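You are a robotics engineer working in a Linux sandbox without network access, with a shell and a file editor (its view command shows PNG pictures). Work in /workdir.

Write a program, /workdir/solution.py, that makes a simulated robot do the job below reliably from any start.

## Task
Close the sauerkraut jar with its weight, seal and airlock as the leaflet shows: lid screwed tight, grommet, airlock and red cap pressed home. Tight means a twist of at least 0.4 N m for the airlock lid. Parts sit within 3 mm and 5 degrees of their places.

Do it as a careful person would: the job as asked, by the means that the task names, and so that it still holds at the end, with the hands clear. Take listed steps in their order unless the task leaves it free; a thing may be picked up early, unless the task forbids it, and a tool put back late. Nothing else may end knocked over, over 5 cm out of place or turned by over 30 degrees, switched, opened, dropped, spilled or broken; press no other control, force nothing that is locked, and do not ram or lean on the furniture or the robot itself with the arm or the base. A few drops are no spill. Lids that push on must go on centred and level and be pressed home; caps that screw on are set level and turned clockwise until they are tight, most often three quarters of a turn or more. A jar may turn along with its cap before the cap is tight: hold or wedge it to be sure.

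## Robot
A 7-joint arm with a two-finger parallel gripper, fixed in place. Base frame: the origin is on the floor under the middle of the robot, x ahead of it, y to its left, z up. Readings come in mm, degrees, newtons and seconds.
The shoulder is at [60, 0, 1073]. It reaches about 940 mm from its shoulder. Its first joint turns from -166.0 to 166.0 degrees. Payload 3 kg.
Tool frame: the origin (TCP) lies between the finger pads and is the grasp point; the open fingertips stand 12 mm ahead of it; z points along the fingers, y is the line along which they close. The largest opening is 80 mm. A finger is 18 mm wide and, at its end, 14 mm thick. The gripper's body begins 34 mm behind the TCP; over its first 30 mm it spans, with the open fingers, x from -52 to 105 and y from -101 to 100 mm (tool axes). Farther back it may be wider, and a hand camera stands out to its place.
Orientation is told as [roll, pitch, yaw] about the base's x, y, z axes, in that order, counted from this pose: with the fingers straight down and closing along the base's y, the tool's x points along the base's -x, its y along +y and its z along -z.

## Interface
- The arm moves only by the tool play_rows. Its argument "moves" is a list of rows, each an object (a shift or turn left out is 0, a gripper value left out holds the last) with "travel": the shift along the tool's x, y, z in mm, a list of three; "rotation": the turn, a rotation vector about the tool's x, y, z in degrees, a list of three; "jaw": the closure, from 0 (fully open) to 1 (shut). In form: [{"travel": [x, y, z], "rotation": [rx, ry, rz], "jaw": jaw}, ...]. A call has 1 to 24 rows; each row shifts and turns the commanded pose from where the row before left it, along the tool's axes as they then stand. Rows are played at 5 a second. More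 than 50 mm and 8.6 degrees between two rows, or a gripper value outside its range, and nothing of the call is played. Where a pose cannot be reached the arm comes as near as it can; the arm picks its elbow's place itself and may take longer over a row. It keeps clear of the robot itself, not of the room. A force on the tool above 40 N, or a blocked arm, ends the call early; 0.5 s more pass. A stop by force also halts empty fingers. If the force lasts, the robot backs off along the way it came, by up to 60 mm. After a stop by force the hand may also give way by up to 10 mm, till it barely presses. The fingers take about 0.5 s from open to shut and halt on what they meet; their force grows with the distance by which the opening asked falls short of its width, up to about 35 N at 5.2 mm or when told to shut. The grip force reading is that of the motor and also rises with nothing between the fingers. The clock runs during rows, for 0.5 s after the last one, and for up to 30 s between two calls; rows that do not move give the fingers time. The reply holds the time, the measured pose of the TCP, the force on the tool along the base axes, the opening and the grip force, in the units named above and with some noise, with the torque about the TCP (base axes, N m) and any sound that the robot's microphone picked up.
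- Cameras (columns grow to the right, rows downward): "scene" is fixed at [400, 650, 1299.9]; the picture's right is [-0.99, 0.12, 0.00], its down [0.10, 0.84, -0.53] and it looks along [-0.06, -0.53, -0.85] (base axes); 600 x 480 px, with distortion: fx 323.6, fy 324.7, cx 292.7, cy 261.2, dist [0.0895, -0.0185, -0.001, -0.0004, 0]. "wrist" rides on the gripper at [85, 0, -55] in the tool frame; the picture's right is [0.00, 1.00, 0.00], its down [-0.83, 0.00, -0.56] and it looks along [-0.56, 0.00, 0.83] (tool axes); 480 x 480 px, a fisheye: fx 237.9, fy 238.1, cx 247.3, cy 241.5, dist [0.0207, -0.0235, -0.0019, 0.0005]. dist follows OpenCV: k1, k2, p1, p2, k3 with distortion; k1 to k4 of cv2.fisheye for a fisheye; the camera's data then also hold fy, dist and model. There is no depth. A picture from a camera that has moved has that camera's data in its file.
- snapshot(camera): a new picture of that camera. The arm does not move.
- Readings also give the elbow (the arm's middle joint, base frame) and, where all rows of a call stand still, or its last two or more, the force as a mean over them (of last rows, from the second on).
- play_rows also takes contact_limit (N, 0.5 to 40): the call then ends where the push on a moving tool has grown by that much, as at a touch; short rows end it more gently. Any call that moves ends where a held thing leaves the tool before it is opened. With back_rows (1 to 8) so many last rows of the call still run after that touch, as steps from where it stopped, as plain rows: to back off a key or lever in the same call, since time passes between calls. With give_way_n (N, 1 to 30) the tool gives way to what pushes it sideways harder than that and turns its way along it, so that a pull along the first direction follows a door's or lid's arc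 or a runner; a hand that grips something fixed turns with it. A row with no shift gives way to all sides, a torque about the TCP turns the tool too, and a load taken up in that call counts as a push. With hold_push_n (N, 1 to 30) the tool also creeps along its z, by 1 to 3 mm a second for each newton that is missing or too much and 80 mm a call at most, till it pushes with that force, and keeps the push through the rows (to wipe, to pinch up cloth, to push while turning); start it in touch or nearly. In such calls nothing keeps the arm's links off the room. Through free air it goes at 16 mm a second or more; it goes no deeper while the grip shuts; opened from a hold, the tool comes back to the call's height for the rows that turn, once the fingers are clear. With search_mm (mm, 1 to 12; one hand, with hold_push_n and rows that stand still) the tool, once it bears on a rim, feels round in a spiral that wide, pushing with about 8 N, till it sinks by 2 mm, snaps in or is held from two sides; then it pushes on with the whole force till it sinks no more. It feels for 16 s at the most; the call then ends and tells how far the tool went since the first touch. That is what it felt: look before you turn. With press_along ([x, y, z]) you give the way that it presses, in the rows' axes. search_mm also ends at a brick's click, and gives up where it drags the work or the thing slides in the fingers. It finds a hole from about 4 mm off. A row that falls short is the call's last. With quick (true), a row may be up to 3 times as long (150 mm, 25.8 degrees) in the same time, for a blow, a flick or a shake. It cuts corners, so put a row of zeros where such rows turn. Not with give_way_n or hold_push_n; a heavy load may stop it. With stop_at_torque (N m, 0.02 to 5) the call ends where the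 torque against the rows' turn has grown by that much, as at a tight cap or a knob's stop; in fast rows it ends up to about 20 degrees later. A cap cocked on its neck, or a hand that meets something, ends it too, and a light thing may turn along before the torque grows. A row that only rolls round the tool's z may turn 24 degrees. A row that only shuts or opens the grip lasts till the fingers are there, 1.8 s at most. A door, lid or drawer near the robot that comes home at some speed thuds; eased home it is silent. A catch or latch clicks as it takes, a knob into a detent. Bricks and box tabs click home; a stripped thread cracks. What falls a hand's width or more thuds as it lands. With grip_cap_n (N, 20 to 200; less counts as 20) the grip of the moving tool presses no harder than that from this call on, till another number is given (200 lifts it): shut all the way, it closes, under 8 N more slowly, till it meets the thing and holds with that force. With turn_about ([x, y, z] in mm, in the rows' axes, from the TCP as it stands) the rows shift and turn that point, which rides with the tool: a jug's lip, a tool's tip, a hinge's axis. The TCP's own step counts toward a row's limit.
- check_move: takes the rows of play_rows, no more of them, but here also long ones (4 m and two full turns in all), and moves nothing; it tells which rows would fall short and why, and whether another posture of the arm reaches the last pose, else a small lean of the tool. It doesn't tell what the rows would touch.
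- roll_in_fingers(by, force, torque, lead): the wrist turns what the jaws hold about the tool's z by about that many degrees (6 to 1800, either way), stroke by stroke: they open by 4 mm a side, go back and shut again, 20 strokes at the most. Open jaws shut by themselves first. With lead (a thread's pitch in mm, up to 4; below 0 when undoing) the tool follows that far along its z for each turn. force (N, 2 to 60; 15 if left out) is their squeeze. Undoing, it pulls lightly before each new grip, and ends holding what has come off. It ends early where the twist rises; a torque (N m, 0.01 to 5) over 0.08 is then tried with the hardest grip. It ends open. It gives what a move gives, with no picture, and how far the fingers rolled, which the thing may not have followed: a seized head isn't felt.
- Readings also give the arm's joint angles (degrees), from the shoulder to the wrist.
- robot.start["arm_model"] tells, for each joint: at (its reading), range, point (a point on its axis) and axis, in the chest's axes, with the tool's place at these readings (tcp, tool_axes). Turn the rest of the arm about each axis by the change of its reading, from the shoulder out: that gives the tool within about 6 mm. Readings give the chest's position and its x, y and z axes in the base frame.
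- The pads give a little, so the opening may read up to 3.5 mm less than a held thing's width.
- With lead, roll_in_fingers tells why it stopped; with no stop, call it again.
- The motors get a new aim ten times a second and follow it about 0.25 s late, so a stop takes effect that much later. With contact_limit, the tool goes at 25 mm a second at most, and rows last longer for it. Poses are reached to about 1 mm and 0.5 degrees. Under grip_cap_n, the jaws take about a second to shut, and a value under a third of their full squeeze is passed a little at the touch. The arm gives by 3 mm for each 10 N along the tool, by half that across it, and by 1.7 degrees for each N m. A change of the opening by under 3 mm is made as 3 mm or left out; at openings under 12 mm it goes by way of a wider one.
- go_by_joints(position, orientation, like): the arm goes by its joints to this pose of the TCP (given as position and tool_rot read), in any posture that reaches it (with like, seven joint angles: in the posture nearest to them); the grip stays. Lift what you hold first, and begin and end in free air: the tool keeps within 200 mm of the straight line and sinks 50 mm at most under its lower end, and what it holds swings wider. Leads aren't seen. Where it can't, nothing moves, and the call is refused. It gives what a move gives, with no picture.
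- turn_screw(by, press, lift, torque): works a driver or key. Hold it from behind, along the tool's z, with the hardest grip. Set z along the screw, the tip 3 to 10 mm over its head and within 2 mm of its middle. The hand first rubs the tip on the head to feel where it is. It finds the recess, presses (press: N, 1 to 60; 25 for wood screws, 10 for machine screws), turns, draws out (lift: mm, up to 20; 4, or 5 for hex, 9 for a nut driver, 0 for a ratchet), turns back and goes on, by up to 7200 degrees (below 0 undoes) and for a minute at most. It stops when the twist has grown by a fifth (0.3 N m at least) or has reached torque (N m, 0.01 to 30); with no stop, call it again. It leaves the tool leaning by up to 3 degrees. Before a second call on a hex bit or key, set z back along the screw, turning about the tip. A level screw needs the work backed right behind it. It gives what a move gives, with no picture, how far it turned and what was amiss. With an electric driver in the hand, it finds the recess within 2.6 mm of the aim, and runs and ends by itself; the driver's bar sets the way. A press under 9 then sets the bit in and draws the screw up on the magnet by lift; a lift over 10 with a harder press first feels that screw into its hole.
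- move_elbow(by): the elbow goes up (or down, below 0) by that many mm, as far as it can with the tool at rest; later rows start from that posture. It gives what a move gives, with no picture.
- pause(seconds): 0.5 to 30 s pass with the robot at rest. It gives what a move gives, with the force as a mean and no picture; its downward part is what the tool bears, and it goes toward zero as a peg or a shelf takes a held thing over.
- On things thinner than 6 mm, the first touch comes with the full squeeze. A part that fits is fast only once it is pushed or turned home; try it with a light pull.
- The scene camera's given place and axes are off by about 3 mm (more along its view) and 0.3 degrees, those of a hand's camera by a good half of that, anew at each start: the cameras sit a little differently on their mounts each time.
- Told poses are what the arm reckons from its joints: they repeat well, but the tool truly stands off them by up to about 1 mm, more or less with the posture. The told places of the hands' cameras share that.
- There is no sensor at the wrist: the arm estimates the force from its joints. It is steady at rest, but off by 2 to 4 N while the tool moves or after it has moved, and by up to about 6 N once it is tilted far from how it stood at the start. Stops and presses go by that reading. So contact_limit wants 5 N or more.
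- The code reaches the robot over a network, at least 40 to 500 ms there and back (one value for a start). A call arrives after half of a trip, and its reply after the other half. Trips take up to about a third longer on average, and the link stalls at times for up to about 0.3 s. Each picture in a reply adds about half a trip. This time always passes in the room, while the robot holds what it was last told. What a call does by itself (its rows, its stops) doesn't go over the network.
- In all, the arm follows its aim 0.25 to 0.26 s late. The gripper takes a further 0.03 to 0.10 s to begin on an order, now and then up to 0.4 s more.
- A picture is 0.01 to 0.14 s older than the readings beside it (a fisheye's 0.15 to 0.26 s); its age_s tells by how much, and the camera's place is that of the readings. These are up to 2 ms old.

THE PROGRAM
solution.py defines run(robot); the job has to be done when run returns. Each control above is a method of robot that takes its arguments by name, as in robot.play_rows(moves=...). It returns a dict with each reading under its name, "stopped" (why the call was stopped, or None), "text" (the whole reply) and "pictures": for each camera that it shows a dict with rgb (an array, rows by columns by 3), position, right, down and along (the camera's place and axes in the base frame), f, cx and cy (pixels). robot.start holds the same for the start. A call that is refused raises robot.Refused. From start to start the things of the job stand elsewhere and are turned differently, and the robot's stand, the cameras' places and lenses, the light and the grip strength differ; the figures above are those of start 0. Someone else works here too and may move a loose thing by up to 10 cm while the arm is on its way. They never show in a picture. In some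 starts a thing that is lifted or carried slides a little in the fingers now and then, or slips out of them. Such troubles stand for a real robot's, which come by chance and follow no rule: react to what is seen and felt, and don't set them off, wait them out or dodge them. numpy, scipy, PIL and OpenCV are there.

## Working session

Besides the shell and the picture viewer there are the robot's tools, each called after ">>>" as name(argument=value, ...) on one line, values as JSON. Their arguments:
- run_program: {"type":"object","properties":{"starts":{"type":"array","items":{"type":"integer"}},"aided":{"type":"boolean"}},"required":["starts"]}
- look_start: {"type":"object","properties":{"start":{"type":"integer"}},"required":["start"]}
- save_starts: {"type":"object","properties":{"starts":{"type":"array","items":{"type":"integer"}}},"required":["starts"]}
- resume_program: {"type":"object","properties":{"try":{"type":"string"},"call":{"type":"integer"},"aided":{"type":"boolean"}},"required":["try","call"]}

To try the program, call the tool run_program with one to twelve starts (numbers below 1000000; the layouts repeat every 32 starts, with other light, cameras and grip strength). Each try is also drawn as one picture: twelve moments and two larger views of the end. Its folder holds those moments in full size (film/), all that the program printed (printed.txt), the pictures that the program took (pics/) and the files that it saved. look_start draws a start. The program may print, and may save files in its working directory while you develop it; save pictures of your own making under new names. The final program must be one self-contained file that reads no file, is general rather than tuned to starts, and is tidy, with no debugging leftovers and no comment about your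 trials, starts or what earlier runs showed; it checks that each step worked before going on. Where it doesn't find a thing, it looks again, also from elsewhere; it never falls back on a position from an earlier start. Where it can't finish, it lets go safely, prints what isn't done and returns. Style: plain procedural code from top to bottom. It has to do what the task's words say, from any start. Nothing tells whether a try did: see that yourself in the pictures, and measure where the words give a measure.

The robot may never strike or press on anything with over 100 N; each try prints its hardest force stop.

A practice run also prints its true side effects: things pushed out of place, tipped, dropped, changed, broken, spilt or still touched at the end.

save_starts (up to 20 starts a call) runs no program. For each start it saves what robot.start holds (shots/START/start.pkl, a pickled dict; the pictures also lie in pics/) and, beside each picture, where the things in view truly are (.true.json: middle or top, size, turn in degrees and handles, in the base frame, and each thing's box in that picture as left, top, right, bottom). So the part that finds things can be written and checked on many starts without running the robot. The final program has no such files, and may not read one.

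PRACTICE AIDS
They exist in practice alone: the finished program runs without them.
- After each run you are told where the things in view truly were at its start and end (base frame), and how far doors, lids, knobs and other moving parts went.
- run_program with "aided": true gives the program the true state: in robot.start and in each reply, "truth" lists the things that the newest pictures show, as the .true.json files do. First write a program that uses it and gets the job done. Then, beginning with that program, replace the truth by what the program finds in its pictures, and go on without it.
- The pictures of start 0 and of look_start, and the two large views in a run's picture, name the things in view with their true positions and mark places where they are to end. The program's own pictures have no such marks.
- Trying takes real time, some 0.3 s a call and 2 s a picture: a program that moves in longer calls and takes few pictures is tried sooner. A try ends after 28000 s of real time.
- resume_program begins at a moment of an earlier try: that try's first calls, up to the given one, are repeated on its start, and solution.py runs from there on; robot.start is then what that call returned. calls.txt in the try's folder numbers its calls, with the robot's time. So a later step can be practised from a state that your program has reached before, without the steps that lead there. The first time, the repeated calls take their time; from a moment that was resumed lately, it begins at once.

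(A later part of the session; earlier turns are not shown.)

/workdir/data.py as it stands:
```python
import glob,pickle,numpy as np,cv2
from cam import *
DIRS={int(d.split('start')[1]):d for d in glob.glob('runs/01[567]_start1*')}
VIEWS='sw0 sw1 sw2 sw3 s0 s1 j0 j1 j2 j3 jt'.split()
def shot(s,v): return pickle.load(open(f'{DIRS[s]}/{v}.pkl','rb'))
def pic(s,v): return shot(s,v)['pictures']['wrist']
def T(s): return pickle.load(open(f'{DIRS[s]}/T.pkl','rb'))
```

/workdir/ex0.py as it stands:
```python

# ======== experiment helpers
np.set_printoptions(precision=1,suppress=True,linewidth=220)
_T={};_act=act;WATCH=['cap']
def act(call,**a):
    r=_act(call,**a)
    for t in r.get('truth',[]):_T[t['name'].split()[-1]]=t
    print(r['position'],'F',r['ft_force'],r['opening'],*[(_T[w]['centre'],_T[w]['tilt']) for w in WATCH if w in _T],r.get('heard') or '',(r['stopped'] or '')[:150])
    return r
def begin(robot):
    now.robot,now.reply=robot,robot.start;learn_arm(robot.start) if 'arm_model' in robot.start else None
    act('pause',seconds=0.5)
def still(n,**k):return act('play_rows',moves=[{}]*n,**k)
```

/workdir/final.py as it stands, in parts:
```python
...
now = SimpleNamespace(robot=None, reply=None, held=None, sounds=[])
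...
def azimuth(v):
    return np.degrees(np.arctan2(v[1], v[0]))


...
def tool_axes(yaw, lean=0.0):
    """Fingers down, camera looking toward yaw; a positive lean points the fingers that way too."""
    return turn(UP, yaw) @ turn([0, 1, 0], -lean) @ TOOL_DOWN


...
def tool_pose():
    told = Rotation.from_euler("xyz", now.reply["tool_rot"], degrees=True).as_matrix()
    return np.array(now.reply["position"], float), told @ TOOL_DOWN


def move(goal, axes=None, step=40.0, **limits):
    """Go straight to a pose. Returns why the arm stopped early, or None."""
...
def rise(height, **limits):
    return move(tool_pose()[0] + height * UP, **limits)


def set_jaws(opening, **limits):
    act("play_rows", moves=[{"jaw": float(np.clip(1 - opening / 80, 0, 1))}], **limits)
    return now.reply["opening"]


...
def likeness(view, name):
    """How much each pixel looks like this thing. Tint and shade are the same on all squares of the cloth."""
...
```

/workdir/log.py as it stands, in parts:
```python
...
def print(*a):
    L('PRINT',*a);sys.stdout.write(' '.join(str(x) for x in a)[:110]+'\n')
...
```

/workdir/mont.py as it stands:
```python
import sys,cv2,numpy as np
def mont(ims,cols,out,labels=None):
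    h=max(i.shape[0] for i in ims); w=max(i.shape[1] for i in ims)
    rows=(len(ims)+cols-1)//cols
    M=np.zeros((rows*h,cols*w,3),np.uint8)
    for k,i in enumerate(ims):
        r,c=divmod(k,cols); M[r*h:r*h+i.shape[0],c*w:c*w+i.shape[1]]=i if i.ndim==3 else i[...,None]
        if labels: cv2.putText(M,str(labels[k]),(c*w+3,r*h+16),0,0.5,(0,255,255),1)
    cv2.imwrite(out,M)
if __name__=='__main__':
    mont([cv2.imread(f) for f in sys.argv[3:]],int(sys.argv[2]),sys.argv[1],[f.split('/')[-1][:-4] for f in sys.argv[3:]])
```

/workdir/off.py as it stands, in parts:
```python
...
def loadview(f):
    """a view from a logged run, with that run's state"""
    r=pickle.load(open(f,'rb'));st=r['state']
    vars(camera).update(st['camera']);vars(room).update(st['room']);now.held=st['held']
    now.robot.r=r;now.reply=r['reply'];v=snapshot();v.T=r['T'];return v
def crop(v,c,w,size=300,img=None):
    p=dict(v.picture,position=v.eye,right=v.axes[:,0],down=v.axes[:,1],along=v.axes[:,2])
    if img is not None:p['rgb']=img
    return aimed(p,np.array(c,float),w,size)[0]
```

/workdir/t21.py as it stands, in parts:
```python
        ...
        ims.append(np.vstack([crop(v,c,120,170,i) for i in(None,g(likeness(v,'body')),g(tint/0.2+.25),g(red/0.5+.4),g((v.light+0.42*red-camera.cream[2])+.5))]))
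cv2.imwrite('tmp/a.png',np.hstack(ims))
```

>>> resume_program(try="021_start116", call=436, aided=true)

```text
start 116: the program ran to its end; ended at 703 s after 19 calls; force stops 0; side effects: none; picture: runs/022_start116/film.png
truly, at the start (base frame, mm): glass pickling weight middle [588.0, 478.0, 758.0], turned -117.0 degrees; jar seal middle [649.0, 355.0, 746.0], turned 44.0 degrees; airlock float middle [492.0, 372.0, 765.0], turned 58.0 degrees; airlock lid middle [591.0, -43.0, 758.0], turned 130.0 degrees; rubber grommet middle [739.0, 77.0, 749.0], turned -50.0 degrees; airlock body middle [784.0, 243.0, 757.0], turned 41.0 degrees; airlock cap middle [804.0, 335.0, 746.0], turned 67.0 degrees; sauerkraut jar middle [595.0, 150.0, 832.0], turned -90.0 degrees
truly, at the end (base frame, mm): glass pickling weight middle [594.0, 151.0, 884.0], turned -151.0 degrees; airlock lid middle [595.0, 150.0, 921.0], turned -42.0 degrees; rubber grommet middle [595.0, 150.0, 940.0], turned -35.0 degrees; airlock body middle [595.0, 150.0, 974.0], turned 85.0 degrees; airlock cap middle [595.0, 150.0, 1013.0], turned 51.0 degrees; sauerkraut jar middle [595.0, 150.0, 832.0], turned -94.0 degrees; drying block middle [795.0, -10.0, 752.0], turned -90.0 degrees
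[592.7, 150.2, 1038.0] F [1.1, -1.5, 0.6] 38.4 ([593.0, 150.0, 1029.0], 1)  
[592.2, 150.2, 1023.9] F [0.8, -1.7, 2.7] 38.2 ([593.0, 150.0, 1015.0], 5) pop 
[594.9, 150.0, 1021.9] F [0.9, -1.6, 0.1] 38.4 ([595.0, 150.0, 1013.0], 0) snap stopped in row 6: it sank and bears again, or is held from two sides; the commanded pose is now the measured one
clock: 687.4|position: [594.9, 150.0, 1021.9]|tool_rot: [-0.2, -15.7, 0.5]|ft_force: [0.9, -1.6, 0.1]|mean force: [0.87, -2.31, 6.58]|torque: [0.23, 0.04, 0.13]|opening: 38.4|finger_force: 42.9|joint angles: [15.5, -1.4, 0.8, 132.8, -8.0, 33.8, 21.9]|elbow: [130.9, 21.0, 1391.1]|joints allow a turn about the tool's z of: [90.0, -230.0]|the tool went since the first touch: [2.5, -0.1, -2.1]|chest p
687.4
[595.0, 150.0, 1021.8] F [1.1, -1.6, 0.1] 54.3 ([595.0, 150.0, 1013.0], 0) snap 
[595.4, 150.6, 1051.5] F [1.0, -1.6, -1.5] 54.3 ([595.0, 150.0, 1013.0], 0)  
[595.5, 150.5, 1051.4] F [1.0, -1.6, -1.6] 0.0 ([595.0, 150.0, 1013.0], 0)  
[595.0, 150.1, 1042.8] F [2.1, -2.3, -0.3] 0.0 ([595.0, 150.0, 1013.0], 0)  
[595.0, 150.1, 1031.5] F [1.7, -0.8, 0.0] 0.0 ([595.0, 150.0, 1013.0], 0)  stopped in row 8: the force on the tool changed by as much as was asked; the commanded pose now lies on the row's line, as far along as the tool got
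[594.9, 149.9, 1031.4] F [2.4, 0.3, 3.2] 0.0 ([595.0, 149.0, 1013.0], 0)  
[595.1, 150.2, 1031.3] F [0.3, -1.2, 6.9] 0.0 ([595.0, 150.0, 1013.0], 0)  
[595.1, 149.9, 1031.3] F [0.6, -0.6, 10.5] 0.0 ([595.0, 149.0, 1013.0], 0)  
[595.3, 150.2, 1031.2] F [-1.4, -1.4, 14.5] 0.0 ([595.0, 150.0, 1013.0], 0)  
[595.2, 150.0, 1031.2] F [-1.1, -0.3, 17.8] 0.0 ([595.0, 150.0, 1013.0], 0)  
[595.3, 150.0, 1031.1] F [-1.9, -0.5, 21.4] 0.0 ([595.0, 150.0, 1013.0], 0)  
[595.5, 150.0, 1031.1] F [-2.5, -1.5, 24.8] 0.0 ([595.0, 150.0, 1013.0], 0) pop 
[595.5, 150.0, 1031.0] F [-4.0, -2.0, 28.6] 0.0 ([595.0, 150.0, 1013.0], 0) snap 
[595.4, 150.1, 1031.0] F [-4.5, -2.6, 32.9] 0.0 ([595.0, 150.0, 1013.0], 0)  
[594.8, 150.0, 1053.4] F [0.0, -1.8, -0.4] 0.0 ([595.0, 150.0, 1013.0], 0)
```

```bash
cd /workdir && cat > ex1.py <<'E'
def run(robot):
    begin(robot);WATCH[:]=['cap','body','grommet']
    move(tool_pose()[0]+[2.3,-.2,0]);
    rise(-14,step=2,contact_limit=6)
    for k in range(6):
        rise(-1)
        if 'snap' in now.sounds:break
    set_jaws(54);rise(30,step=10);set_jaws(0)
    move(np.array([595,150,1042.]),tool_axes(azimuth(-tool_pose()[1][:,0])))
    rise(-15,step=2,contact_limit=6)
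    for f in(15,22,30):
        print('hold',f);still(8,hold_push_n=f)
    print('give');still(8,hold_push_n=30,give_way_n=1)
    rise(25,step=5);rise(-25,step=2,contact_limit=6)
    print('cycles');act('play_rows',moves=([{'travel':[0,0,4]}]*4+[{'travel':[0,0,-4]}]*4)*3)
    rise(40,step=10)
E
cat final.py ex0.py ex1.py > solution.py
```

```text
(no output)
```

>>> resume_program(try="021_start116", call=436, aided=true)

```text
start 116: the program ran to its end; ended at 718 s after 22 calls; force stops 0; side effects: none; picture: runs/023_start116/film.png
truly, at the start (base frame, mm): glass pickling weight middle [588.0, 478.0, 758.0], turned -117.0 degrees; jar seal middle [649.0, 355.0, 746.0], turned 44.0 degrees; airlock float middle [492.0, 372.0, 765.0], turned 58.0 degrees; airlock lid middle [591.0, -43.0, 758.0], turned 130.0 degrees; rubber grommet middle [739.0, 77.0, 749.0], turned -50.0 degrees; airlock body middle [784.0, 243.0, 757.0], turned 41.0 degrees; airlock cap middle [804.0, 335.0, 746.0], turned 67.0 degrees; sauerkraut jar middle [595.0, 150.0, 832.0], turned -90.0 degrees
truly, at the end (base frame, mm): glass pickling weight middle [594.0, 151.0, 884.0], turned -151.0 degrees; airlock lid middle [595.0, 150.0, 921.0], turned -42.0 degrees; rubber grommet middle [595.0, 150.0, 940.0], turned -35.0 degrees; airlock body middle [595.0, 150.0, 974.0], turned 85.0 degrees; airlock cap middle [595.0, 150.0, 1013.0], turned 51.0 degrees; sauerkraut jar middle [595.0, 150.0, 832.0], turned -94.0 degrees; drying block middle [795.0, -10.0, 752.0], turned -90.0 degrees
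595.0, 150.0, 974.0], 0) ([595.0, 150.0, 941.0], 0)  
[594.5, 149.9, 1023.2] F [1.0, -2.5, 5.5] 38.4 ([595.0, 150.0, 1014.0], 1) ([595.0, 150.0, 974.0], 0) ([595.0, 150.0, 941.0], 0)  
[594.7, 150.0, 1023.1] F [0.9, -2.4, 7.2] 38.4 ([595.0, 150.0, 1014.0], 1) ([595.0, 150.0, 974.0], 0) ([595.0, 150.0, 941.0], 0)  
[594.9, 150.2, 1022.9] F [0.5, -2.6, 8.5] 38.4 ([595.0, 150.0, 1014.0], 1) ([595.0, 150.0, 974.0], 0) ([595.0, 150.0, 941.0], 0)  
[594.6, 150.3, 1022.2] F [2.7, -2.8, 0.1] 54.3 ([595.0, 150.0, 1014.0], 0) ([595.0, 150.0, 974.0], 0) ([595.0, 150.0, 941.0], 0)  
[594.5, 150.1, 1048.0] F [0.6, -1.3, -0.9] 54.3 ([595.0, 150.0, 1014.0], 0) ([595.0, 150.0, 974.0], 0) ([595.0, 150.0, 941.0], 0)  
[594.5, 150.0, 1048.0] F [0.6, -1.4, -0.8] 0.0 ([595.0, 150.0, 1014.0], 0) ([595.0, 150.0, 974.0], 0) ([595.0, 150.0, 941.0], 0)  
[594.3, 150.2, 1042.0] F [0.6, -0.7, -0.1] 0.0 ([595.0, 150.0, 1014.0], 0) ([595.0, 150.0, 974.0], 0) ([595.0, 150.0, 941.0], 0)  
[595.1, 149.8, 1032.6] F [1.1, -1.5, -0.5] 0.0 ([595.0, 150.0, 1014.0], 0) ([595.0, 150.0, 974.0], 0) ([595.0, 150.0, 941.0], 0)  stopped in row 8: the force on the tool changed by as much as was asked; the commanded pose now lies on the row's line, as far along as the tool got
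hold 15
[595.2, 150.2, 1031.2] F [-1.4, -2.6, 14.5] 0.0 ([596.0, 150.0, 1013.0], 0) ([596.0, 150.0, 974.0], 0) ([595.0, 150.0, 941.0], 0) snap, pop 
hold 22
[595.0, 150.1, 1031.1] F [-1.8, -2.4, 21.7] 0.0 ([596.0, 150.0, 1013.0], 0) ([596.0, 150.0, 974.0], 0) ([596.0, 150.0, 940.0], 0)  
hold 30
[595.4, 150.0, 1031.1] F [-3.3, -2.2, 29.5] 0.0 ([596.0, 150.0, 1013.0], 0) ([596.0, 150.0, 974.0], 1) ([596.0, 150.0, 941.0], 0)  
give
[594.2, 149.8, 1030.9] F [1.3, -2.7, 31.5] 0.0 ([595.0, 150.0, 1013.0], 0) ([595.0, 150.0, 974.0], 0) ([595.0, 150.0, 940.0], 0) snap 
[591.7, 149.2, 1037.9] F [1.7, -2.1, -2.0] 0.0 ([595.0, 150.0, 1013.0], 0) ([595.0, 150.0, 974.0], 0) ([595.0, 150.0, 940.0], 0) pop 
[592.2, 149.2, 1031.5] F [0.6, -1.5, 0.7] 0.0 ([595.0, 150.0, 1013.0], 0) ([595.0, 150.0, 974.0], 0) ([595.0, 150.0, 940.0], 0)  stopped in row 7: the force on the tool changed by as much as was asked; the commanded pose now lies on the row's line, as far along as the tool got
cycles
[591.9, 149.2, 1031.6] F [1.4, -1.6, 1.0] 0.0 ([595.0, 150.0, 1013.0], 0) ([595.0, 150.0, 974.0], 0) ([595.0, 150.0, 940.0], 0)  
[591.4, 149.0, 1071.6] F [1.2, -1.3, -1.0] 0.0 ([595.0, 150.0, 1013.0], 0) ([595.0, 150.0, 974.0], 0) ([595.0, 150.0, 940.0], 0)
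```

```bash
cd /workdir && python - <<'E'
s=open('ex0.py').read()
s=s.replace("""print(r['position'],'F',r['ft_force'],r['opening'],*[(_T[w]['centre'],_T[w]['tilt']) for w in WATCH if w in _T],r.get('heard') or '',(r['stopped'] or '')[:150])""",
"""line=' '.join(map(str,[f"{r['clock']:.0f}",np.array(r['position'])-O,'F',np.array(r['ft_force']),*[f"{(np.array(_T[w]['centre'])-O).astype(int)}{_T[w]['tilt']}" for w in WATCH if w in _T],r.get('heard') or '',(r['stopped'] or '')[16:50]]))
    open('ex.txt','a').write(' '.join(line.split())+'\\n')""")
s+='''
O=np.array([595,150,900])
def note(*a):open('ex.txt','a').write('# '+' '.join(map(str,a))+'\\n')
'''
open('ex0.py','w').write(s)
E
cat > ex1.py <<'E'
def run(robot):
    begin(robot);WATCH[:]=['cap','body','grommet']
    move(tool_pose()[0]+[2.3,-.2,0]);
    rise(-14,step=2,contact_limit=6)
    set_jaws(54);rise(30,step=10);set_jaws(0)
    move(np.array([595,150,1036.]),tool_axes(azimuth(-tool_pose()[1][:,0])))
    rise(-5,step=1,contact_limit=6)
    for rep in range(2):
        note('press')
        for k in range(12):
            act('play_rows',moves=[{'travel':[0,0,1.5]}])
            if now.reply['ft_force'][2]>32:break
        note('up')
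        act('play_rows',moves=[{'travel':[0,0,-1.5]}]*(k+3))
        act('pause',seconds=3)
    note('pull')
    rise(10);set_jaws(54);move(np.array([595,150,1020.]),step=5);set_jaws(0)
    for k in range(5):act('play_rows',moves=[{'travel':[0,0,-1.5]}])
E
cat final.py ex0.py ex1.py > solution.py
```

```text
(no output)
```

>>> resume_program(try="021_start116", call=436, aided=true)

```text
start 116: the program ran to its end; ended at 736 s after 45 calls; force stops 0; side effects: kj cap is still touched; picture: runs/024_start116/film.png
truly, at the start (base frame, mm): glass pickling weight middle [588.0, 478.0, 758.0], turned -117.0 degrees; jar seal middle [649.0, 355.0, 746.0], turned 44.0 degrees; airlock float middle [492.0, 372.0, 765.0], turned 58.0 degrees; airlock lid middle [591.0, -43.0, 758.0], turned 130.0 degrees; rubber grommet middle [739.0, 77.0, 749.0], turned -50.0 degrees; airlock body middle [784.0, 243.0, 757.0], turned 41.0 degrees; airlock cap middle [804.0, 335.0, 746.0], turned 67.0 degrees; sauerkraut jar middle [595.0, 150.0, 832.0], turned -90.0 degrees
truly, at the end (base frame, mm): glass pickling weight middle [594.0, 151.0, 887.0], turned -151.0 degrees; airlock lid middle [595.0, 150.0, 925.0], turned -42.0 degrees; rubber grommet middle [595.0, 150.0, 944.0], turned -35.0 degrees; airlock body middle [595.0, 150.0, 977.0], turned 86.0 degrees; airlock cap middle [596.0, 150.0, 1016.0], turned 52.0 degrees; sauerkraut jar middle [595.0, 150.0, 835.0], turned -94.0 degrees; drying block middle [795.0, -10.0, 752.0], turned -90.0 degrees; airlock leaflet middle [961.0, 305.0, 873.0], turned -90.0 degrees
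```

```bash
cd /workdir && cat $(ls -d runs/* | tail -1)/ex.txt
```

```text
683 [ -2.3 0.2 138. ] F [ 1.1 -1.5 0.6] [ -2 0 129]1
684 [ -0.9 -0.2 138.2] F [ 0.8 -1.4 -0.6] [ -1 -1 129]1 [ 0 0 74]0 [ 0 0 41]0
686 [ -0.5 0. 124. ] F [ 1.7 -1.7 -1. ] [ 0 0 115]1 [ 0 0 74]0 [ 0 0 41]0
687 [ -0.6 -0.1 124.1] F [ 1.4 -1.8 -1. ] [ 0 0 114]0 [ 0 0 74]0 [ 0 0 41]0
688 [ -0.8 -0.5 154.7] F [ 0.9 -1.7 -0.4] [ 0 0 114]0 [ 0 0 74]0 [ 0 0 41]0
690 [ -0.7 -0.8 154.4] F [ 2.1 -1.6 -0.2] [ 0 0 114]0 [ 0 0 74]0 [ 0 0 41]0
691 [ 0.5 0.7 136.3] F [ 0.6 -2.4 -0.1] [ 0 0 114]0 [ 0 0 74]0 [ 0 0 41]0
692 [ 0.7 0.7 132.4] F [ 2.1 -2.7 4.4] [ 0 0 114]0 [ 0 0 74]0 [ 0 0 41]0
# press
693 [ 0.4 0.9 132.4] F [ 2.6 -3. 6.2] [ 0 0 114]0 [ 0 0 74]0 [ 0 0 41]0
694 [ 0.6 1. 132.3] F [ 1.3 -2.6 8. ] [ 0 0 114]0 [ 0 0 74]0 [ 0 0 41]0
695 [ 0.9 0.9 132.2] F [-0.3 -2.5 12.2] [ 1 0 114]0 [ 0 0 74]0 [ 0 0 41]0
696 [ 0.5 0.7 132.1] F [ 1.3 -1.6 13.5] [ 0 0 114]0 [ 0 0 74]0 [ 0 0 41]0
697 [ 0.8 0.7 131.2] F [-0.7 -2.7 15.1] [ 1 0 113]0 [ 0 0 74]0 [ 0 0 41]0 snap, pop
697 [ 0.6 0.8 131.2] F [-0.5 -3.4 16.8] [ 0 0 113]0 [ 0 0 74]0 [ 0 0 40]0
698 [ 0.5 0.7 131.1] F [-0.8 -4.3 20.3] [ 0 0 113]0 [ 0 0 74]0 [ 0 0 40]0 snap
699 [ 0.7 0.7 131.1] F [-3.6 -3.6 22.7] [ 1 0 113]0 [ 0 0 74]0 [ 0 0 40]0
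700 [ 0.6 0.7 131.1] F [-2.5 -4.4 26. ] [ 0 0 113]0 [ 0 0 74]0 [ 0 0 40]0
701 [ 0.6 0.7 131. ] F [-3.1 -4.7 27.6] [ 0 0 113]0 [ 0 0 74]0 [ 0 0 40]0
702 [ 0.6 0.7 131. ] F [-4.2 -5.1 31.3] [ 1 0 113]0 [ 0 0 74]0 [ 0 0 40]0
702 [ 0.5 0.6 131. ] F [-3.3 -3.6 33.1] [ 0 0 113]0 [ 0 0 74]0 [ 0 0 40]0
# up
706 [ 0.4 0.5 133.3] F [ 2.3 -1.8 -0.7] [ 0 0 113]0 [ 0 0 74]0 [ 0 0 40]0
709 [ 0.4 0.5 133.3] F [ 2.2 -1.9 -1.1] [ 0 0 113]0 [ 0 0 74]0 [ 0 0 40]0
# press
710 [ 0.5 0.4 132.4] F [ 2.8 -1.8 -0.9] [ 0 0 113]0 [ 0 0 74]0 [ 0 0 40]0
711 [ 0.4 0.5 131.4] F [ 1.5 -1.8 -0.2] [ 0 0 113]0 [ 0 0 74]0 [ 0 0 40]0
712 [ 0.5 0.5 131.3] F [ 1. -2. 3.7] [ 0 0 113]0 [ 0 0 74]0 [ 0 0 40]0
713 [ 0.6 0.5 131.3] F [ 0.5 -2. 5.8] [ 0 0 113]0 [ 0 0 74]0 [ 0 0 40]0
714 [ 0.4 0.7 131.2] F [ 1.6 -2.7 9.1] [ 0 0 113]0 [ 0 0 74]0 [ 0 0 40]0
714 [ 0.6 0.6 131.2] F [-0.6 -2.5 11.3] [ 0 0 113]0 [ 0 0 74]0 [ 0 0 40]0
715 [ 0.5 0.7 131.2] F [ 0.1 -3.1 15. ] [ 0 0 113]0 [ 0 0 74]0 [ 0 0 40]0
716 [ 0.6 0.6 131.2] F [-2.4 -2.8 17.2] [ 1 0 113]0 [ 0 0 74]0 [ 0 0 40]0
717 [ 0.5 0.7 131.1] F [-1.5 -3.8 20.6] [ 0 0 113]0 [ 0 0 74]0 [ 0 0 40]0
718 [ 1.3 0.7 131.3] F [-2.2 -3.2 22.8] [ 1 0 113]1 [ 1 0 74]1 [ 0 0 41]1 pop
718 [ 0.7 0.8 131.2] F [-3.3 -4.6 27. ] [ 1 0 113]0 [ 0 0 74]0 [ 0 0 40]0 snap
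719 [ 0.7 0.8 131.1] F [-3.8 -5.1 28.6] [ 1 0 113]0 [ 0 0 74]0 [ 0 0 40]0
# up
723 [ 0.6 0.7 136.5] F [ 1.2 -2.1 -0.6] [ 0 0 113]0 [ 0 0 74]0 [ 0 0 40]0
726 [ 0.6 0.7 136.4] F [ 1.3 -2.1 -0.9] [ 0 0 113]0 [ 0 0 74]0 [ 0 0 40]0
# pull
727 [ 0. 0.6 147.4] F [ 0.6 -1.1 -1.8] [ 0 0 113]0 [ 0 0 74]0 [ 0 0 40]0
728 [ 0.1 0.6 146.9] F [ 0.7 -1.1 -1. ] [ 0 0 113]0 [ 0 0 74]0 [ 0 0 40]0
730 [ 0.2 0. 120. ] F [ 2.5 -2.5 -1.2] [ 0 0 113]0 [ 0 0 74]0 [ 0 0 40]0
732 [ 0.1 0.2 119.9] F [ 2.3 -2.4 -1. ] [ 0 0 113]0 [ 0 0 74]0 [ 0 0 40]0
732 [ 0.1 0.2 120. ] F [ 2.6 -2.2 -3.5] [ 0 0 113]0 [ 0 0 74]0 [ 0 0 40]0
733 [ 0.1 0.2 120. ] F [ 3. -2.2 -8.7] [ 0 0 113]0 [ 0 0 74]0 [ 0 0 40]0
734 [ 0.1 0.2 120. ] F [ 2.6 -2.1 -12.6] [ 0 0 113]0 [ 0 0 74]0 [ 0 0 40]0
735 [ 0.3 0.2 121.4] F [ 2.1 -2.5 -13.6] [ 0 0 114]0 [ 0 0 76]0 [ 0 0 42]0
736 [ 0.5 0.2 123.3] F [ 2.9 -2.6 -14.4] [ 1 0 116]0 [ 1 0 77]0 [ 0 0 44]0
```

```bash
cd /workdir && cat > ex1.py <<'E'
def net():return now.sounds.count('snap')-now.sounds.count('pop')
def run(robot):
    begin(robot);WATCH[:]=['cap']
    move(tool_pose()[0]+[2.3,-.2,0]);
    rise(-14,step=2,contact_limit=6)
    set_jaws(54);rise(30,step=10);set_jaws(0)
    axes=tool_axes(azimuth(-tool_pose()[1][:,0]))
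    for off in([0,0],[1.5,0],[0,-1.5],[-2,1]):
        note('off',off,net())
        move(np.array([595+off[0],150+off[1],1038.]),axes)
        rise(-10,step=2,contact_limit=6)
        for f in(15,22,30):
            still(8,hold_push_n=f,give_way_n=1)
            if net()==1:break
        still(10,hold_push_n=2,give_way_n=1)
        rise(8,step=2);note('net',net(),now.reply['tool_rot'])
        if net()==1:
            rise(-10,step=2,contact_limit=6);rise(-4)
            for k in range(4):
                act('play_rows',moves=[{'travel':[0,2,0]}])
                if net()==0:break
            rise(12)
E
cat final.py ex0.py ex1.py > solution.py
```

```text
(no output)
```

>>> resume_program(try="021_start116", call=436, aided=true)

```text
start 116: the program ran to its end; ended at 753 s after 54 calls; force stops 0; side effects: none; picture: runs/025_start116/film.png
truly, at the start (base frame, mm): glass pickling weight middle [588.0, 478.0, 758.0], turned -117.0 degrees; jar seal middle [649.0, 355.0, 746.0], turned 44.0 degrees; airlock float middle [492.0, 372.0, 765.0], turned 58.0 degrees; airlock lid middle [591.0, -43.0, 758.0], turned 130.0 degrees; rubber grommet middle [739.0, 77.0, 749.0], turned -50.0 degrees; airlock body middle [784.0, 243.0, 757.0], turned 41.0 degrees; airlock cap middle [804.0, 335.0, 746.0], turned 67.0 degrees; sauerkraut jar middle [595.0, 150.0, 832.0], turned -90.0 degrees
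truly, at the end (base frame, mm): glass pickling weight middle [596.0, 150.0, 884.0], turned -150.0 degrees; airlock lid middle [595.0, 150.0, 921.0], turned -39.0 degrees; rubber grommet middle [595.0, 150.0, 940.0], turned -33.0 degrees; airlock body middle [595.0, 150.0, 974.0], turned 88.0 degrees; airlock cap middle [595.0, 150.0, 1013.0], turned 54.0 degrees; sauerkraut jar middle [595.0, 150.0, 832.0], turned -92.0 degrees; drying block middle [795.0, -10.0, 752.0], turned -90.0 degrees; airlock leaflet middle [961.0, 305.0, 873.0], turned -90.0 degrees
```

```bash
cd /workdir && tail -n +7 $(ls -d runs/* | tail -1)/ex.txt
```

```text
# off [0, 0] 0
691 [ -0.5 1.1 138.1] F [ 0.9 -2.3 0.3] [ 0 0 114]0
692 [ 0.3 1. 132.6] F [ 2.2 -1.7 1.3] [ 0 0 114]0 : the force on the tool changed by
695 [ -0.2 1.1 131. ] F [ 0.7 -2.7 15.6] [ 0 0 113]0 snap
697 [ -0.9 0.6 131.4] F [ 2.2 -2. 3.3] [ 0 0 113]0
699 [ -1.1 0.6 138.2] F [ 1.6 -2. -1.1] [ 0 0 113]0
# net 1 [0.6, 0.5, 0.3]
700 [ -1. 0.5 131.6] F [ 1.7 -2.6 0.4] [ 0 0 113]0 : the force on the tool changed by
701 [ -0.9 0.5 131.4] F [ 0.3 -2.8 7. ] [ 0 0 113]0
702 [ -0.8 0.9 131.2] F [-0.9 -6.8 7.1] [ 0 0 113]0
703 [ -0.7 2. 131.4] F [-0.2 -8.8 7. ] [ 1 1 113]1
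704 [ -0.2 3.3 131.4] F [-0.2 -8.7 6.8] [ 1 2 113]1
705 [ 0. 7.2 131.3] F [ 1.3 -6.1 6. ] [ 0 1 113]0
705 [ -1.1 8.6 139. ] F [ 2. -1.2 -2.5] [ 0 0 113]0
# off [1.5, 0] 1
706 [ 2.3 -0.1 137.9] F [ 1.9 -1.1 -0.4] [ 0 0 113]0
708 [ 1.8 -0.2 131.5] F [ 1.1 -2. 0.7] [ 0 0 113]0 : the force on the tool changed by
710 [ 1.8 -0.3 131.2] F [ 1.1 -1.4 14.7] [ 0 0 113]0
713 [ 1.7 -0.3 131.5] F [ 2.3 -1.5 2.3] [ 0 0 113]0
714 [ 1.7 -0.3 138.7] F [ 2.6 -1.4 -1.4] [ 0 0 113]0
# net 1 [0.3, 0.3, -0.1]
716 [ 1.7 -0.2 131.3] F [ 1.7 -2.4 0.6] [ 0 0 113]0 : the force on the tool changed by
717 [ 1.8 -0.2 131.2] F [ 0.3 -2.8 7.8] [ 0 0 113]0
718 [ 1.8 0.1 131.2] F [ 0.8 -4.9 7.8] [ 0 0 113]0
719 [ 2.1 1.7 131.4] F [ 1. -5.5 6.8] [ 0 2 113]1
720 [ 2.5 2.8 131.8] F [ 1.3 -6.7 6.7] [ 1 3 113]1
720 [ 2.2 4.5 131.8] F [ 1.8 -7. 5.6] [ 1 3 113]1
721 [ 1.5 7.9 138.7] F [ 1.5 -0.3 -1.1] [ 0 0 113]0
# off [0, -1.5] 1
722 [ -0.3 -1.1 138.7] F [ 1.2 -1.1 -0.9] [ 0 0 113]0
724 [ -0.2 -2. 131.4] F [ 0.9 -1.6 -0.8] [ 0 0 113]0 : the force on the tool changed by
726 [ -0.3 -2. 131.1] F [ 0.3 -1.2 15.2] [ 0 0 113]0
729 [ -0.5 -1.8 131.3] F [ 1.5 -1. 2. ] [ 0 0 113]0
730 [ -0.8 -1.6 138.3] F [ 2. -2.3 -1.5] [ 0 0 113]0
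# net 1 [-0.4, 0.1, 0.4]
732 [ -1.1 -1.8 131.1] F [ 1.8 -0.9 0.4] [ 0 0 113]0 : the force on the tool changed by
733 [ -1. -1.8 131. ] F [-0.2 -1.1 6.7] [ 0 0 113]0
734 [ -1.1 -1.5 131. ] F [ 0.2 -4. 7.2] [ 0 0 113]0
734 [ -0.6 0.8 131.7] F [ 0.2 -6. 8.4] [ 0 2 113]1
735 [ -0.7 1.3 131.7] F [ 0.4 -6.8 7.8] [ 1 3 113]1
736 [ -0.1 3.3 131.9] F [-1. -8. 9.9] [ 1 4 113]1
737 [ -0.9 6.3 139.1] F [ 0.9 -2.1 -0.8] [ 0 0 113]0
# off [-2, 1] 1
738 [ -1.7 1. 137.9] F [ 1.1 -1.2 -1.5] [ 0 0 113]0
740 [ -1.6 0.7 131.6] F [ 1.8 -1.5 -0.1] [ 0 0 113]0 : the force on the tool changed by
742 [ -2.1 0.6 131.4] F [ 5.2 -1.3 14.9] [ 0 0 113]0
745 [ -2.1 1. 131.6] F [ 1.7 -2.9 2.3] [ 0 0 113]0
746 [ -1.8 0.5 138.7] F [ 0.9 -1.5 -0.9] [ 0 0 113]0
# net 1 [-0.6, -0.4, 0.4]
748 [ -1.6 1.1 131.5] F [ 1.3 -1.3 0. ] [ 0 0 113]0 : the force on the tool changed by
749 [ -1.7 0.9 131.4] F [0.7 0.6 6.2] [ 0 0 113]0
750 [ -1.6 1.4 131.4] F [ 0.3 -3.5 6.8] [ 0 0 113]0
750 [ -1.5 2.7 131.4] F [ 0.9 -3.5 7.4] [ 0 2 113]1
751 [ -1.4 4.5 131.8] F [ 2.1 -6.2 7.2] [ 0 4 113]1
752 [ -1.4 6.6 132. ] F [ 1. -7.6 9.6] [ 0 5 113]1
753 [ -2.7 8.2 138.7] F [ 1.6 -3.2 -1.4] [ 0 0 113]0
```

```bash
cd /workdir && grep -h "measure_held" runs/021*/log.txt | cut -c1-150 | sed 's/.*measure_held//' | sort | awk '{$2="";print}' | sed 's/swell [^ ]*//' | head -60; sed -n '345,353p' runs/021_start107/calls.txt; grep -n "^\[34[0-9]\|^\[35[0-2]" runs/021_start107/log.txt | cut -c1-200; grep -A8 "found v11" runs/021_start103/log.txt
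```

```text
body  score 0.42  moved [ 0.2 0.5 -0.3] 0.1deg err [-10. -19.7 -0.1] tilt 90.1/90
body  score 0.26  moved [ 1.4 -2.2 0.8] 2.8deg err [ -0.4 -0.2 -20.9] tilt 2.6/180
body  score 0.20  moved [ 1.4 -2.2 2.8] 1.1deg err [ 1. -2.1 -38.1] tilt 1.2/180
body  score 0.25  moved [ 1. -1.5 3. ] 0.7deg err [ 1.9 -2.5 -37.4] tilt 0.8/180
body  score 0.16  moved [ 0.6 -0.9 1.4] 0.1deg err [ 0.4 -1. -39.8] tilt 0.2/180
body  score 0.57  moved [ 0.1 0.1 -0.2] 0.4deg err [ 1.5 1.3 -0.5] tilt 89.5/90
body  score 0.60  moved [0. 0.1 0.2] 0.0deg err [ 0.2 0.1 -1.4] tilt 0.3/1
cap  score 0.64  moved [ 0.5 0.1 -0.1] 1.3deg err [ 1. 0.6 -1.1] tilt 1.3/0
cap  score 0.42  moved [0.4 0. 0.4] 0.5deg err [ 2.1 -0.1 -0.1] tilt 0.5/1
cap  score 0.43  moved [0.3 0. 0.9] 0.2deg err [ 2.4 -0.1 -0.9] tilt 0.3/1
cap  score 0.45  moved [0.3 0. 0.3] 0.5deg err [ 2. 0.1 -0.7] tilt 0.8/2
cap  score 0.44  moved [ 0.2 -0. 0.2] 0.4deg err [ 2.4 0.5 -1.1] tilt 0.4/2
float  score 0.95  moved [-0.2 0.4 -0.9] 0.0deg err [-0.6 0.7 -0.3] tilt 0.2/0
float  score 0.92  moved [-0. 0.6 -0.8] 0.2deg err [-0.2 1.8 -1.2] tilt 0.2/0
grommet  score 0.29  moved [-0.7 0.4 0.7] 0.9deg err [-1.5 1. 0.3] tilt 0.9/1
grommet  score 0.29  moved [-0.5 0.5 0.4] 1.2deg err [-1.3 1.3 0. ] tilt 1.2/0
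grommet  score 0.19  moved [-0.7 0.2 1.5] 0.0deg err [-2. 0.6 1.2] tilt 0.2/0
grommet  score 0.26  moved [-0.3 0.2 -0.6] 1.3deg err [-1.1 0.9 0.1] tilt 1.4/0
grommet  score 0.30  moved [0.8 0. 0.6] 0.2deg err [ 0.5 -0.9 0.4] tilt 0.4/0
grommet  score 0.27  moved [ 0.2 -0. 0.2] 0.0deg err [ 0.3 -0.4 -0.7] tilt 0.1/0
grommet  score 0.35  moved [-0. -0.1 0.1] 0.2deg err [ 0.7 -0.8 0.6] tilt 0.3/1
grommet  score 0.75  moved [ 1. -0.3 0.3] 0.1deg err [ 1.2 -0.6 0.4] tilt 0.3/0
grommet  score 0.27  moved [-0.3 0.5 0.2] 0.3deg err [-0.2 0.3 -0.3] tilt 0.3/1
grommet  score 0.68  moved [ 0.3 -0. -0.6] 0.2deg err [ 2. 0.1 -0.1] tilt 0.4/0
lid  score 0.78  moved [ 0.1 -0.2 0. ] 2.3deg err [ 0.2 -0.9 -0.9] tilt 2.3/0
lid  score 0.84  moved [-0.2 -0.7 -0.9] 2.2deg err [-0.8 -2.2 -2.7] tilt 2.2/0
lid  score 0.85  moved [ 0.3 -0.5 -0.4] 1.8deg err [ 0.8 -1.5 -1.2] tilt 1.8/0
lid  score 0.87  moved [ 0. 0.8 -0.6] 2.2deg err [-0.2 2.2 -2.1] tilt 2.2/0
lid  score 0.82  moved [ 0.3 -0.3 -0.2] 0.1deg err [ 0.8 -1.5 -1. ] tilt 0.3/2
lid  score 0.85  moved [ 0.5 -0.3 -0.5] 0.2deg err [ 2.1 -1.4 -2.2] tilt 0.1/2
lid  score 0.88  moved [-0.2 0.7 -0.7] 0.2deg err [-0.7 3. -2.2] tilt 0.1/2
lid  score 0.88  moved [ 0.3 -1.1 -0.5] 0.3deg err [ 0.7 -2.8 -2.1] tilt 0.5/2
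lid  score 0.83  moved [-0. 0.9 -0.6] 1.8deg err [-0.4 2.3 -1.2] tilt 1.8/0
lid  score 0.84  moved [ 0. -0.7 -0.6] 2.1deg err [-0.3 -1.1 -1.4] tilt 2.1/0
lid  score 0.81  moved [ 0.4 -0.6 -0. ] 0.5deg err [ 0.9 -1.6 -1.8] tilt 0.6/2
lid  score 0.90  moved [-0.5 0.8 -0.7] 0.1deg err [-2. 2.2 -1.5] tilt 0.3/2
seal  score 0.86  moved [ 0.4 0.1 -0.3] 0.9deg err [-0.1 -1.2 -0.1] tilt 0.9/0
seal  score 0.90  moved [ 0.3 -0.1 -0.1] 0.4deg err [-0.1 0.4 0.7] tilt 0.4/0
seal  score 0.91  moved [0.9 0.6 0.1] 1.3deg err [0.3 0.3 0.2] tilt 1.3/0
seal  score 0.92  moved [-0.2 1.6 -0.2] 0.4deg err [ 0.1 0.7 -0.1] tilt 0.3/0
seal  score 0.94  moved [ 1.8 0.9 -0.3] 0.4deg err [0.5 0.2 0.1] tilt 0.4/0
seal  score 0.90  moved [ 0.5 0.2 -1.2] 1.8deg err [ 0.7 -0.6 -0.3] tilt 2.1/3
seal  score 0.91  moved [-0.4 -0.2 0.1] 0.8deg err [-1. 0.5 0.6] tilt 0.7/1
seal  score 0.92  moved [-0. 0.2 0.1] 0.3deg err [0.3 0.6 0.2] tilt 0.6/0
seal  score 0.92  moved [-0.5 0.8 -1.7] 4.0deg err [ 0.2 0.7 -0.6] tilt 3.9/4
seal  score 0.93  moved [ 0.1 -0.2 -0.2] 0.1deg err [-0.7 0. 0.3] tilt 0.4/0
seal  score 0.90  moved [-0.1 0.5 -0.4] 0.6deg err [-0.1 0.3 0.2] tilt 0.6/0
seal  score 0.95  moved [ 0.1 0.2 -0.4] 0.5deg err [-0.6 0.1 0.3] tilt 0.5/1
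weight  score 0.43  moved [ 1.5 0.8 -0.3] 2.2deg err [1.9 0. 0.3] tilt 2.2/0
weight  score 0.48  moved [ 1.9 -0. -0.9] 1.5deg err [ 1.4 -0.4 0. ] tilt 1.6/0
weight  score 0.50  moved [ 0.7 -1.2 0.2] 1.3deg err [ 1.5 -1.7 1.1] tilt 1.3/0
weight  score 0.51  moved [1. 0.3 0.7] 0.5deg err [2.1 0.2 1.8] tilt 0.5/0
weight  score 0.53  moved [ 1.2 -0. 1.3] 0.4deg err [1.5 0.8 2. ] tilt 0.4/0
weight  score 0.47  moved [-0.6 1.1 -2.7] 0.2deg err [ 0.1 -0.6 4.8] tilt 0.4/1
weight  score 0.51  moved [-0.3 0.1 -2.9] 1.3deg err [0.5 0.5 3.2] tilt 1.1/0
weight  score 0.55  moved [ 0.7 -0. -0.1] 1.7deg err [2.3 0.1 0.1] tilt 1.5/2
weight  score 0.56  moved [ 0.1 -0. -0.8] 0.4deg err [ 2. -0.4 0.4] tilt 0.4/0
weight  score 0.65  moved [-0. 0. -3.2] 1.3deg err [0.9 0.3 0.1] tilt 1.3/3
weight  score 0.51  moved [ 1.3 0.8 -0.1] 1.0deg err [1.8 0.9 0.6] tilt 1.0/1
weight  score 0.54  moved [ 1.1 0.3 -1.6] 1.8deg err [ 2. 0.5 -1.5] tilt 1.9/1
345 554.4 s snapshot
346 561.0 s go_by_joints
347 563.6 s play_rows
348 564.7 s pause
349 564.8 s snapshot
350 566.9 s play_rows
351 571.3 s play_rows
352 572.1 s play_rows
353 576.9 s go_by_joints
176:[345 554s]   found v64 2.6s 
180:[345 554s]   plan 0.5s n=32 cost 24 gap 56 slant 0 joints True [ -36.   40.   55.  111.  -42.   52. -109.]
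181:[350 567s]   plan 0.5s n=57 cost 25 gap 35 slant 0 joints False [-19.  30.  36. 112. -24.  45.  60.]
182:[352 572s] PRINT body: the arm fell short
183:[352 572s] >> pick body
184:[352 572s]   plan 0.6s n=12 cost 29 gap 102 slant 15 joints True [-47.  43.  59. 115. -31.  43. -63.]
[36 53s]   found v11 7.9s 
        weight 0.64 [487.4 364.1 758.7] err [-0.6  2.1  0.7] tilt 0.0/0 
        seal 0.85 [724.8 331.  746.4] err [-0.2  0.   0.4] tilt 0.0/0 
        lid 0.84 [601.1 -19.6 758.3] err [-0.9  0.4  0.3] tilt 0.0/0 
        grommet 0.58 [838.2  68.3 748.6] err [-1.8  0.3 -0.4] tilt 0.0/0 
        body 0.68 [745.6 223.9 756.8] err [-0.4  0.9 -0.2] tilt 90.0/90 
        float 0.86 [555.8 469.6 765.4] err [-0.2  0.6  0.4] tilt 0.0/0 
        cap 0.81 [616.9 361.3 746.4] err [-0.1  0.3  0.4] tilt 0.0/0
[36 53s] >> pick weight
```

```bash
cd /workdir && cat > t22.py <<'E'
from off import *
ims=[]
g=lambda a:np.repeat(np.uint8(np.clip(a,0,1)*255)[...,None],3,2)
for k,n,z,w in((65,'float',985,110),(72,'float',985,110),(73,'float',985,110),(65,'body',985,110),(16,'weight',884,120),(18,'weight',884,120),(64,'body',1020,130)):
    v=loadview(f'runs/021_start116/v{k:03}.pkl');c=[595,150,z]
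    ims.append(np.vstack([crop(v,c,w,220,i) for i in(None,g(likeness(v,n)))]))
cv2.imwrite('tmp/a.png',np.hstack(ims))
E
python t22.py
```

```text
(no output)
```

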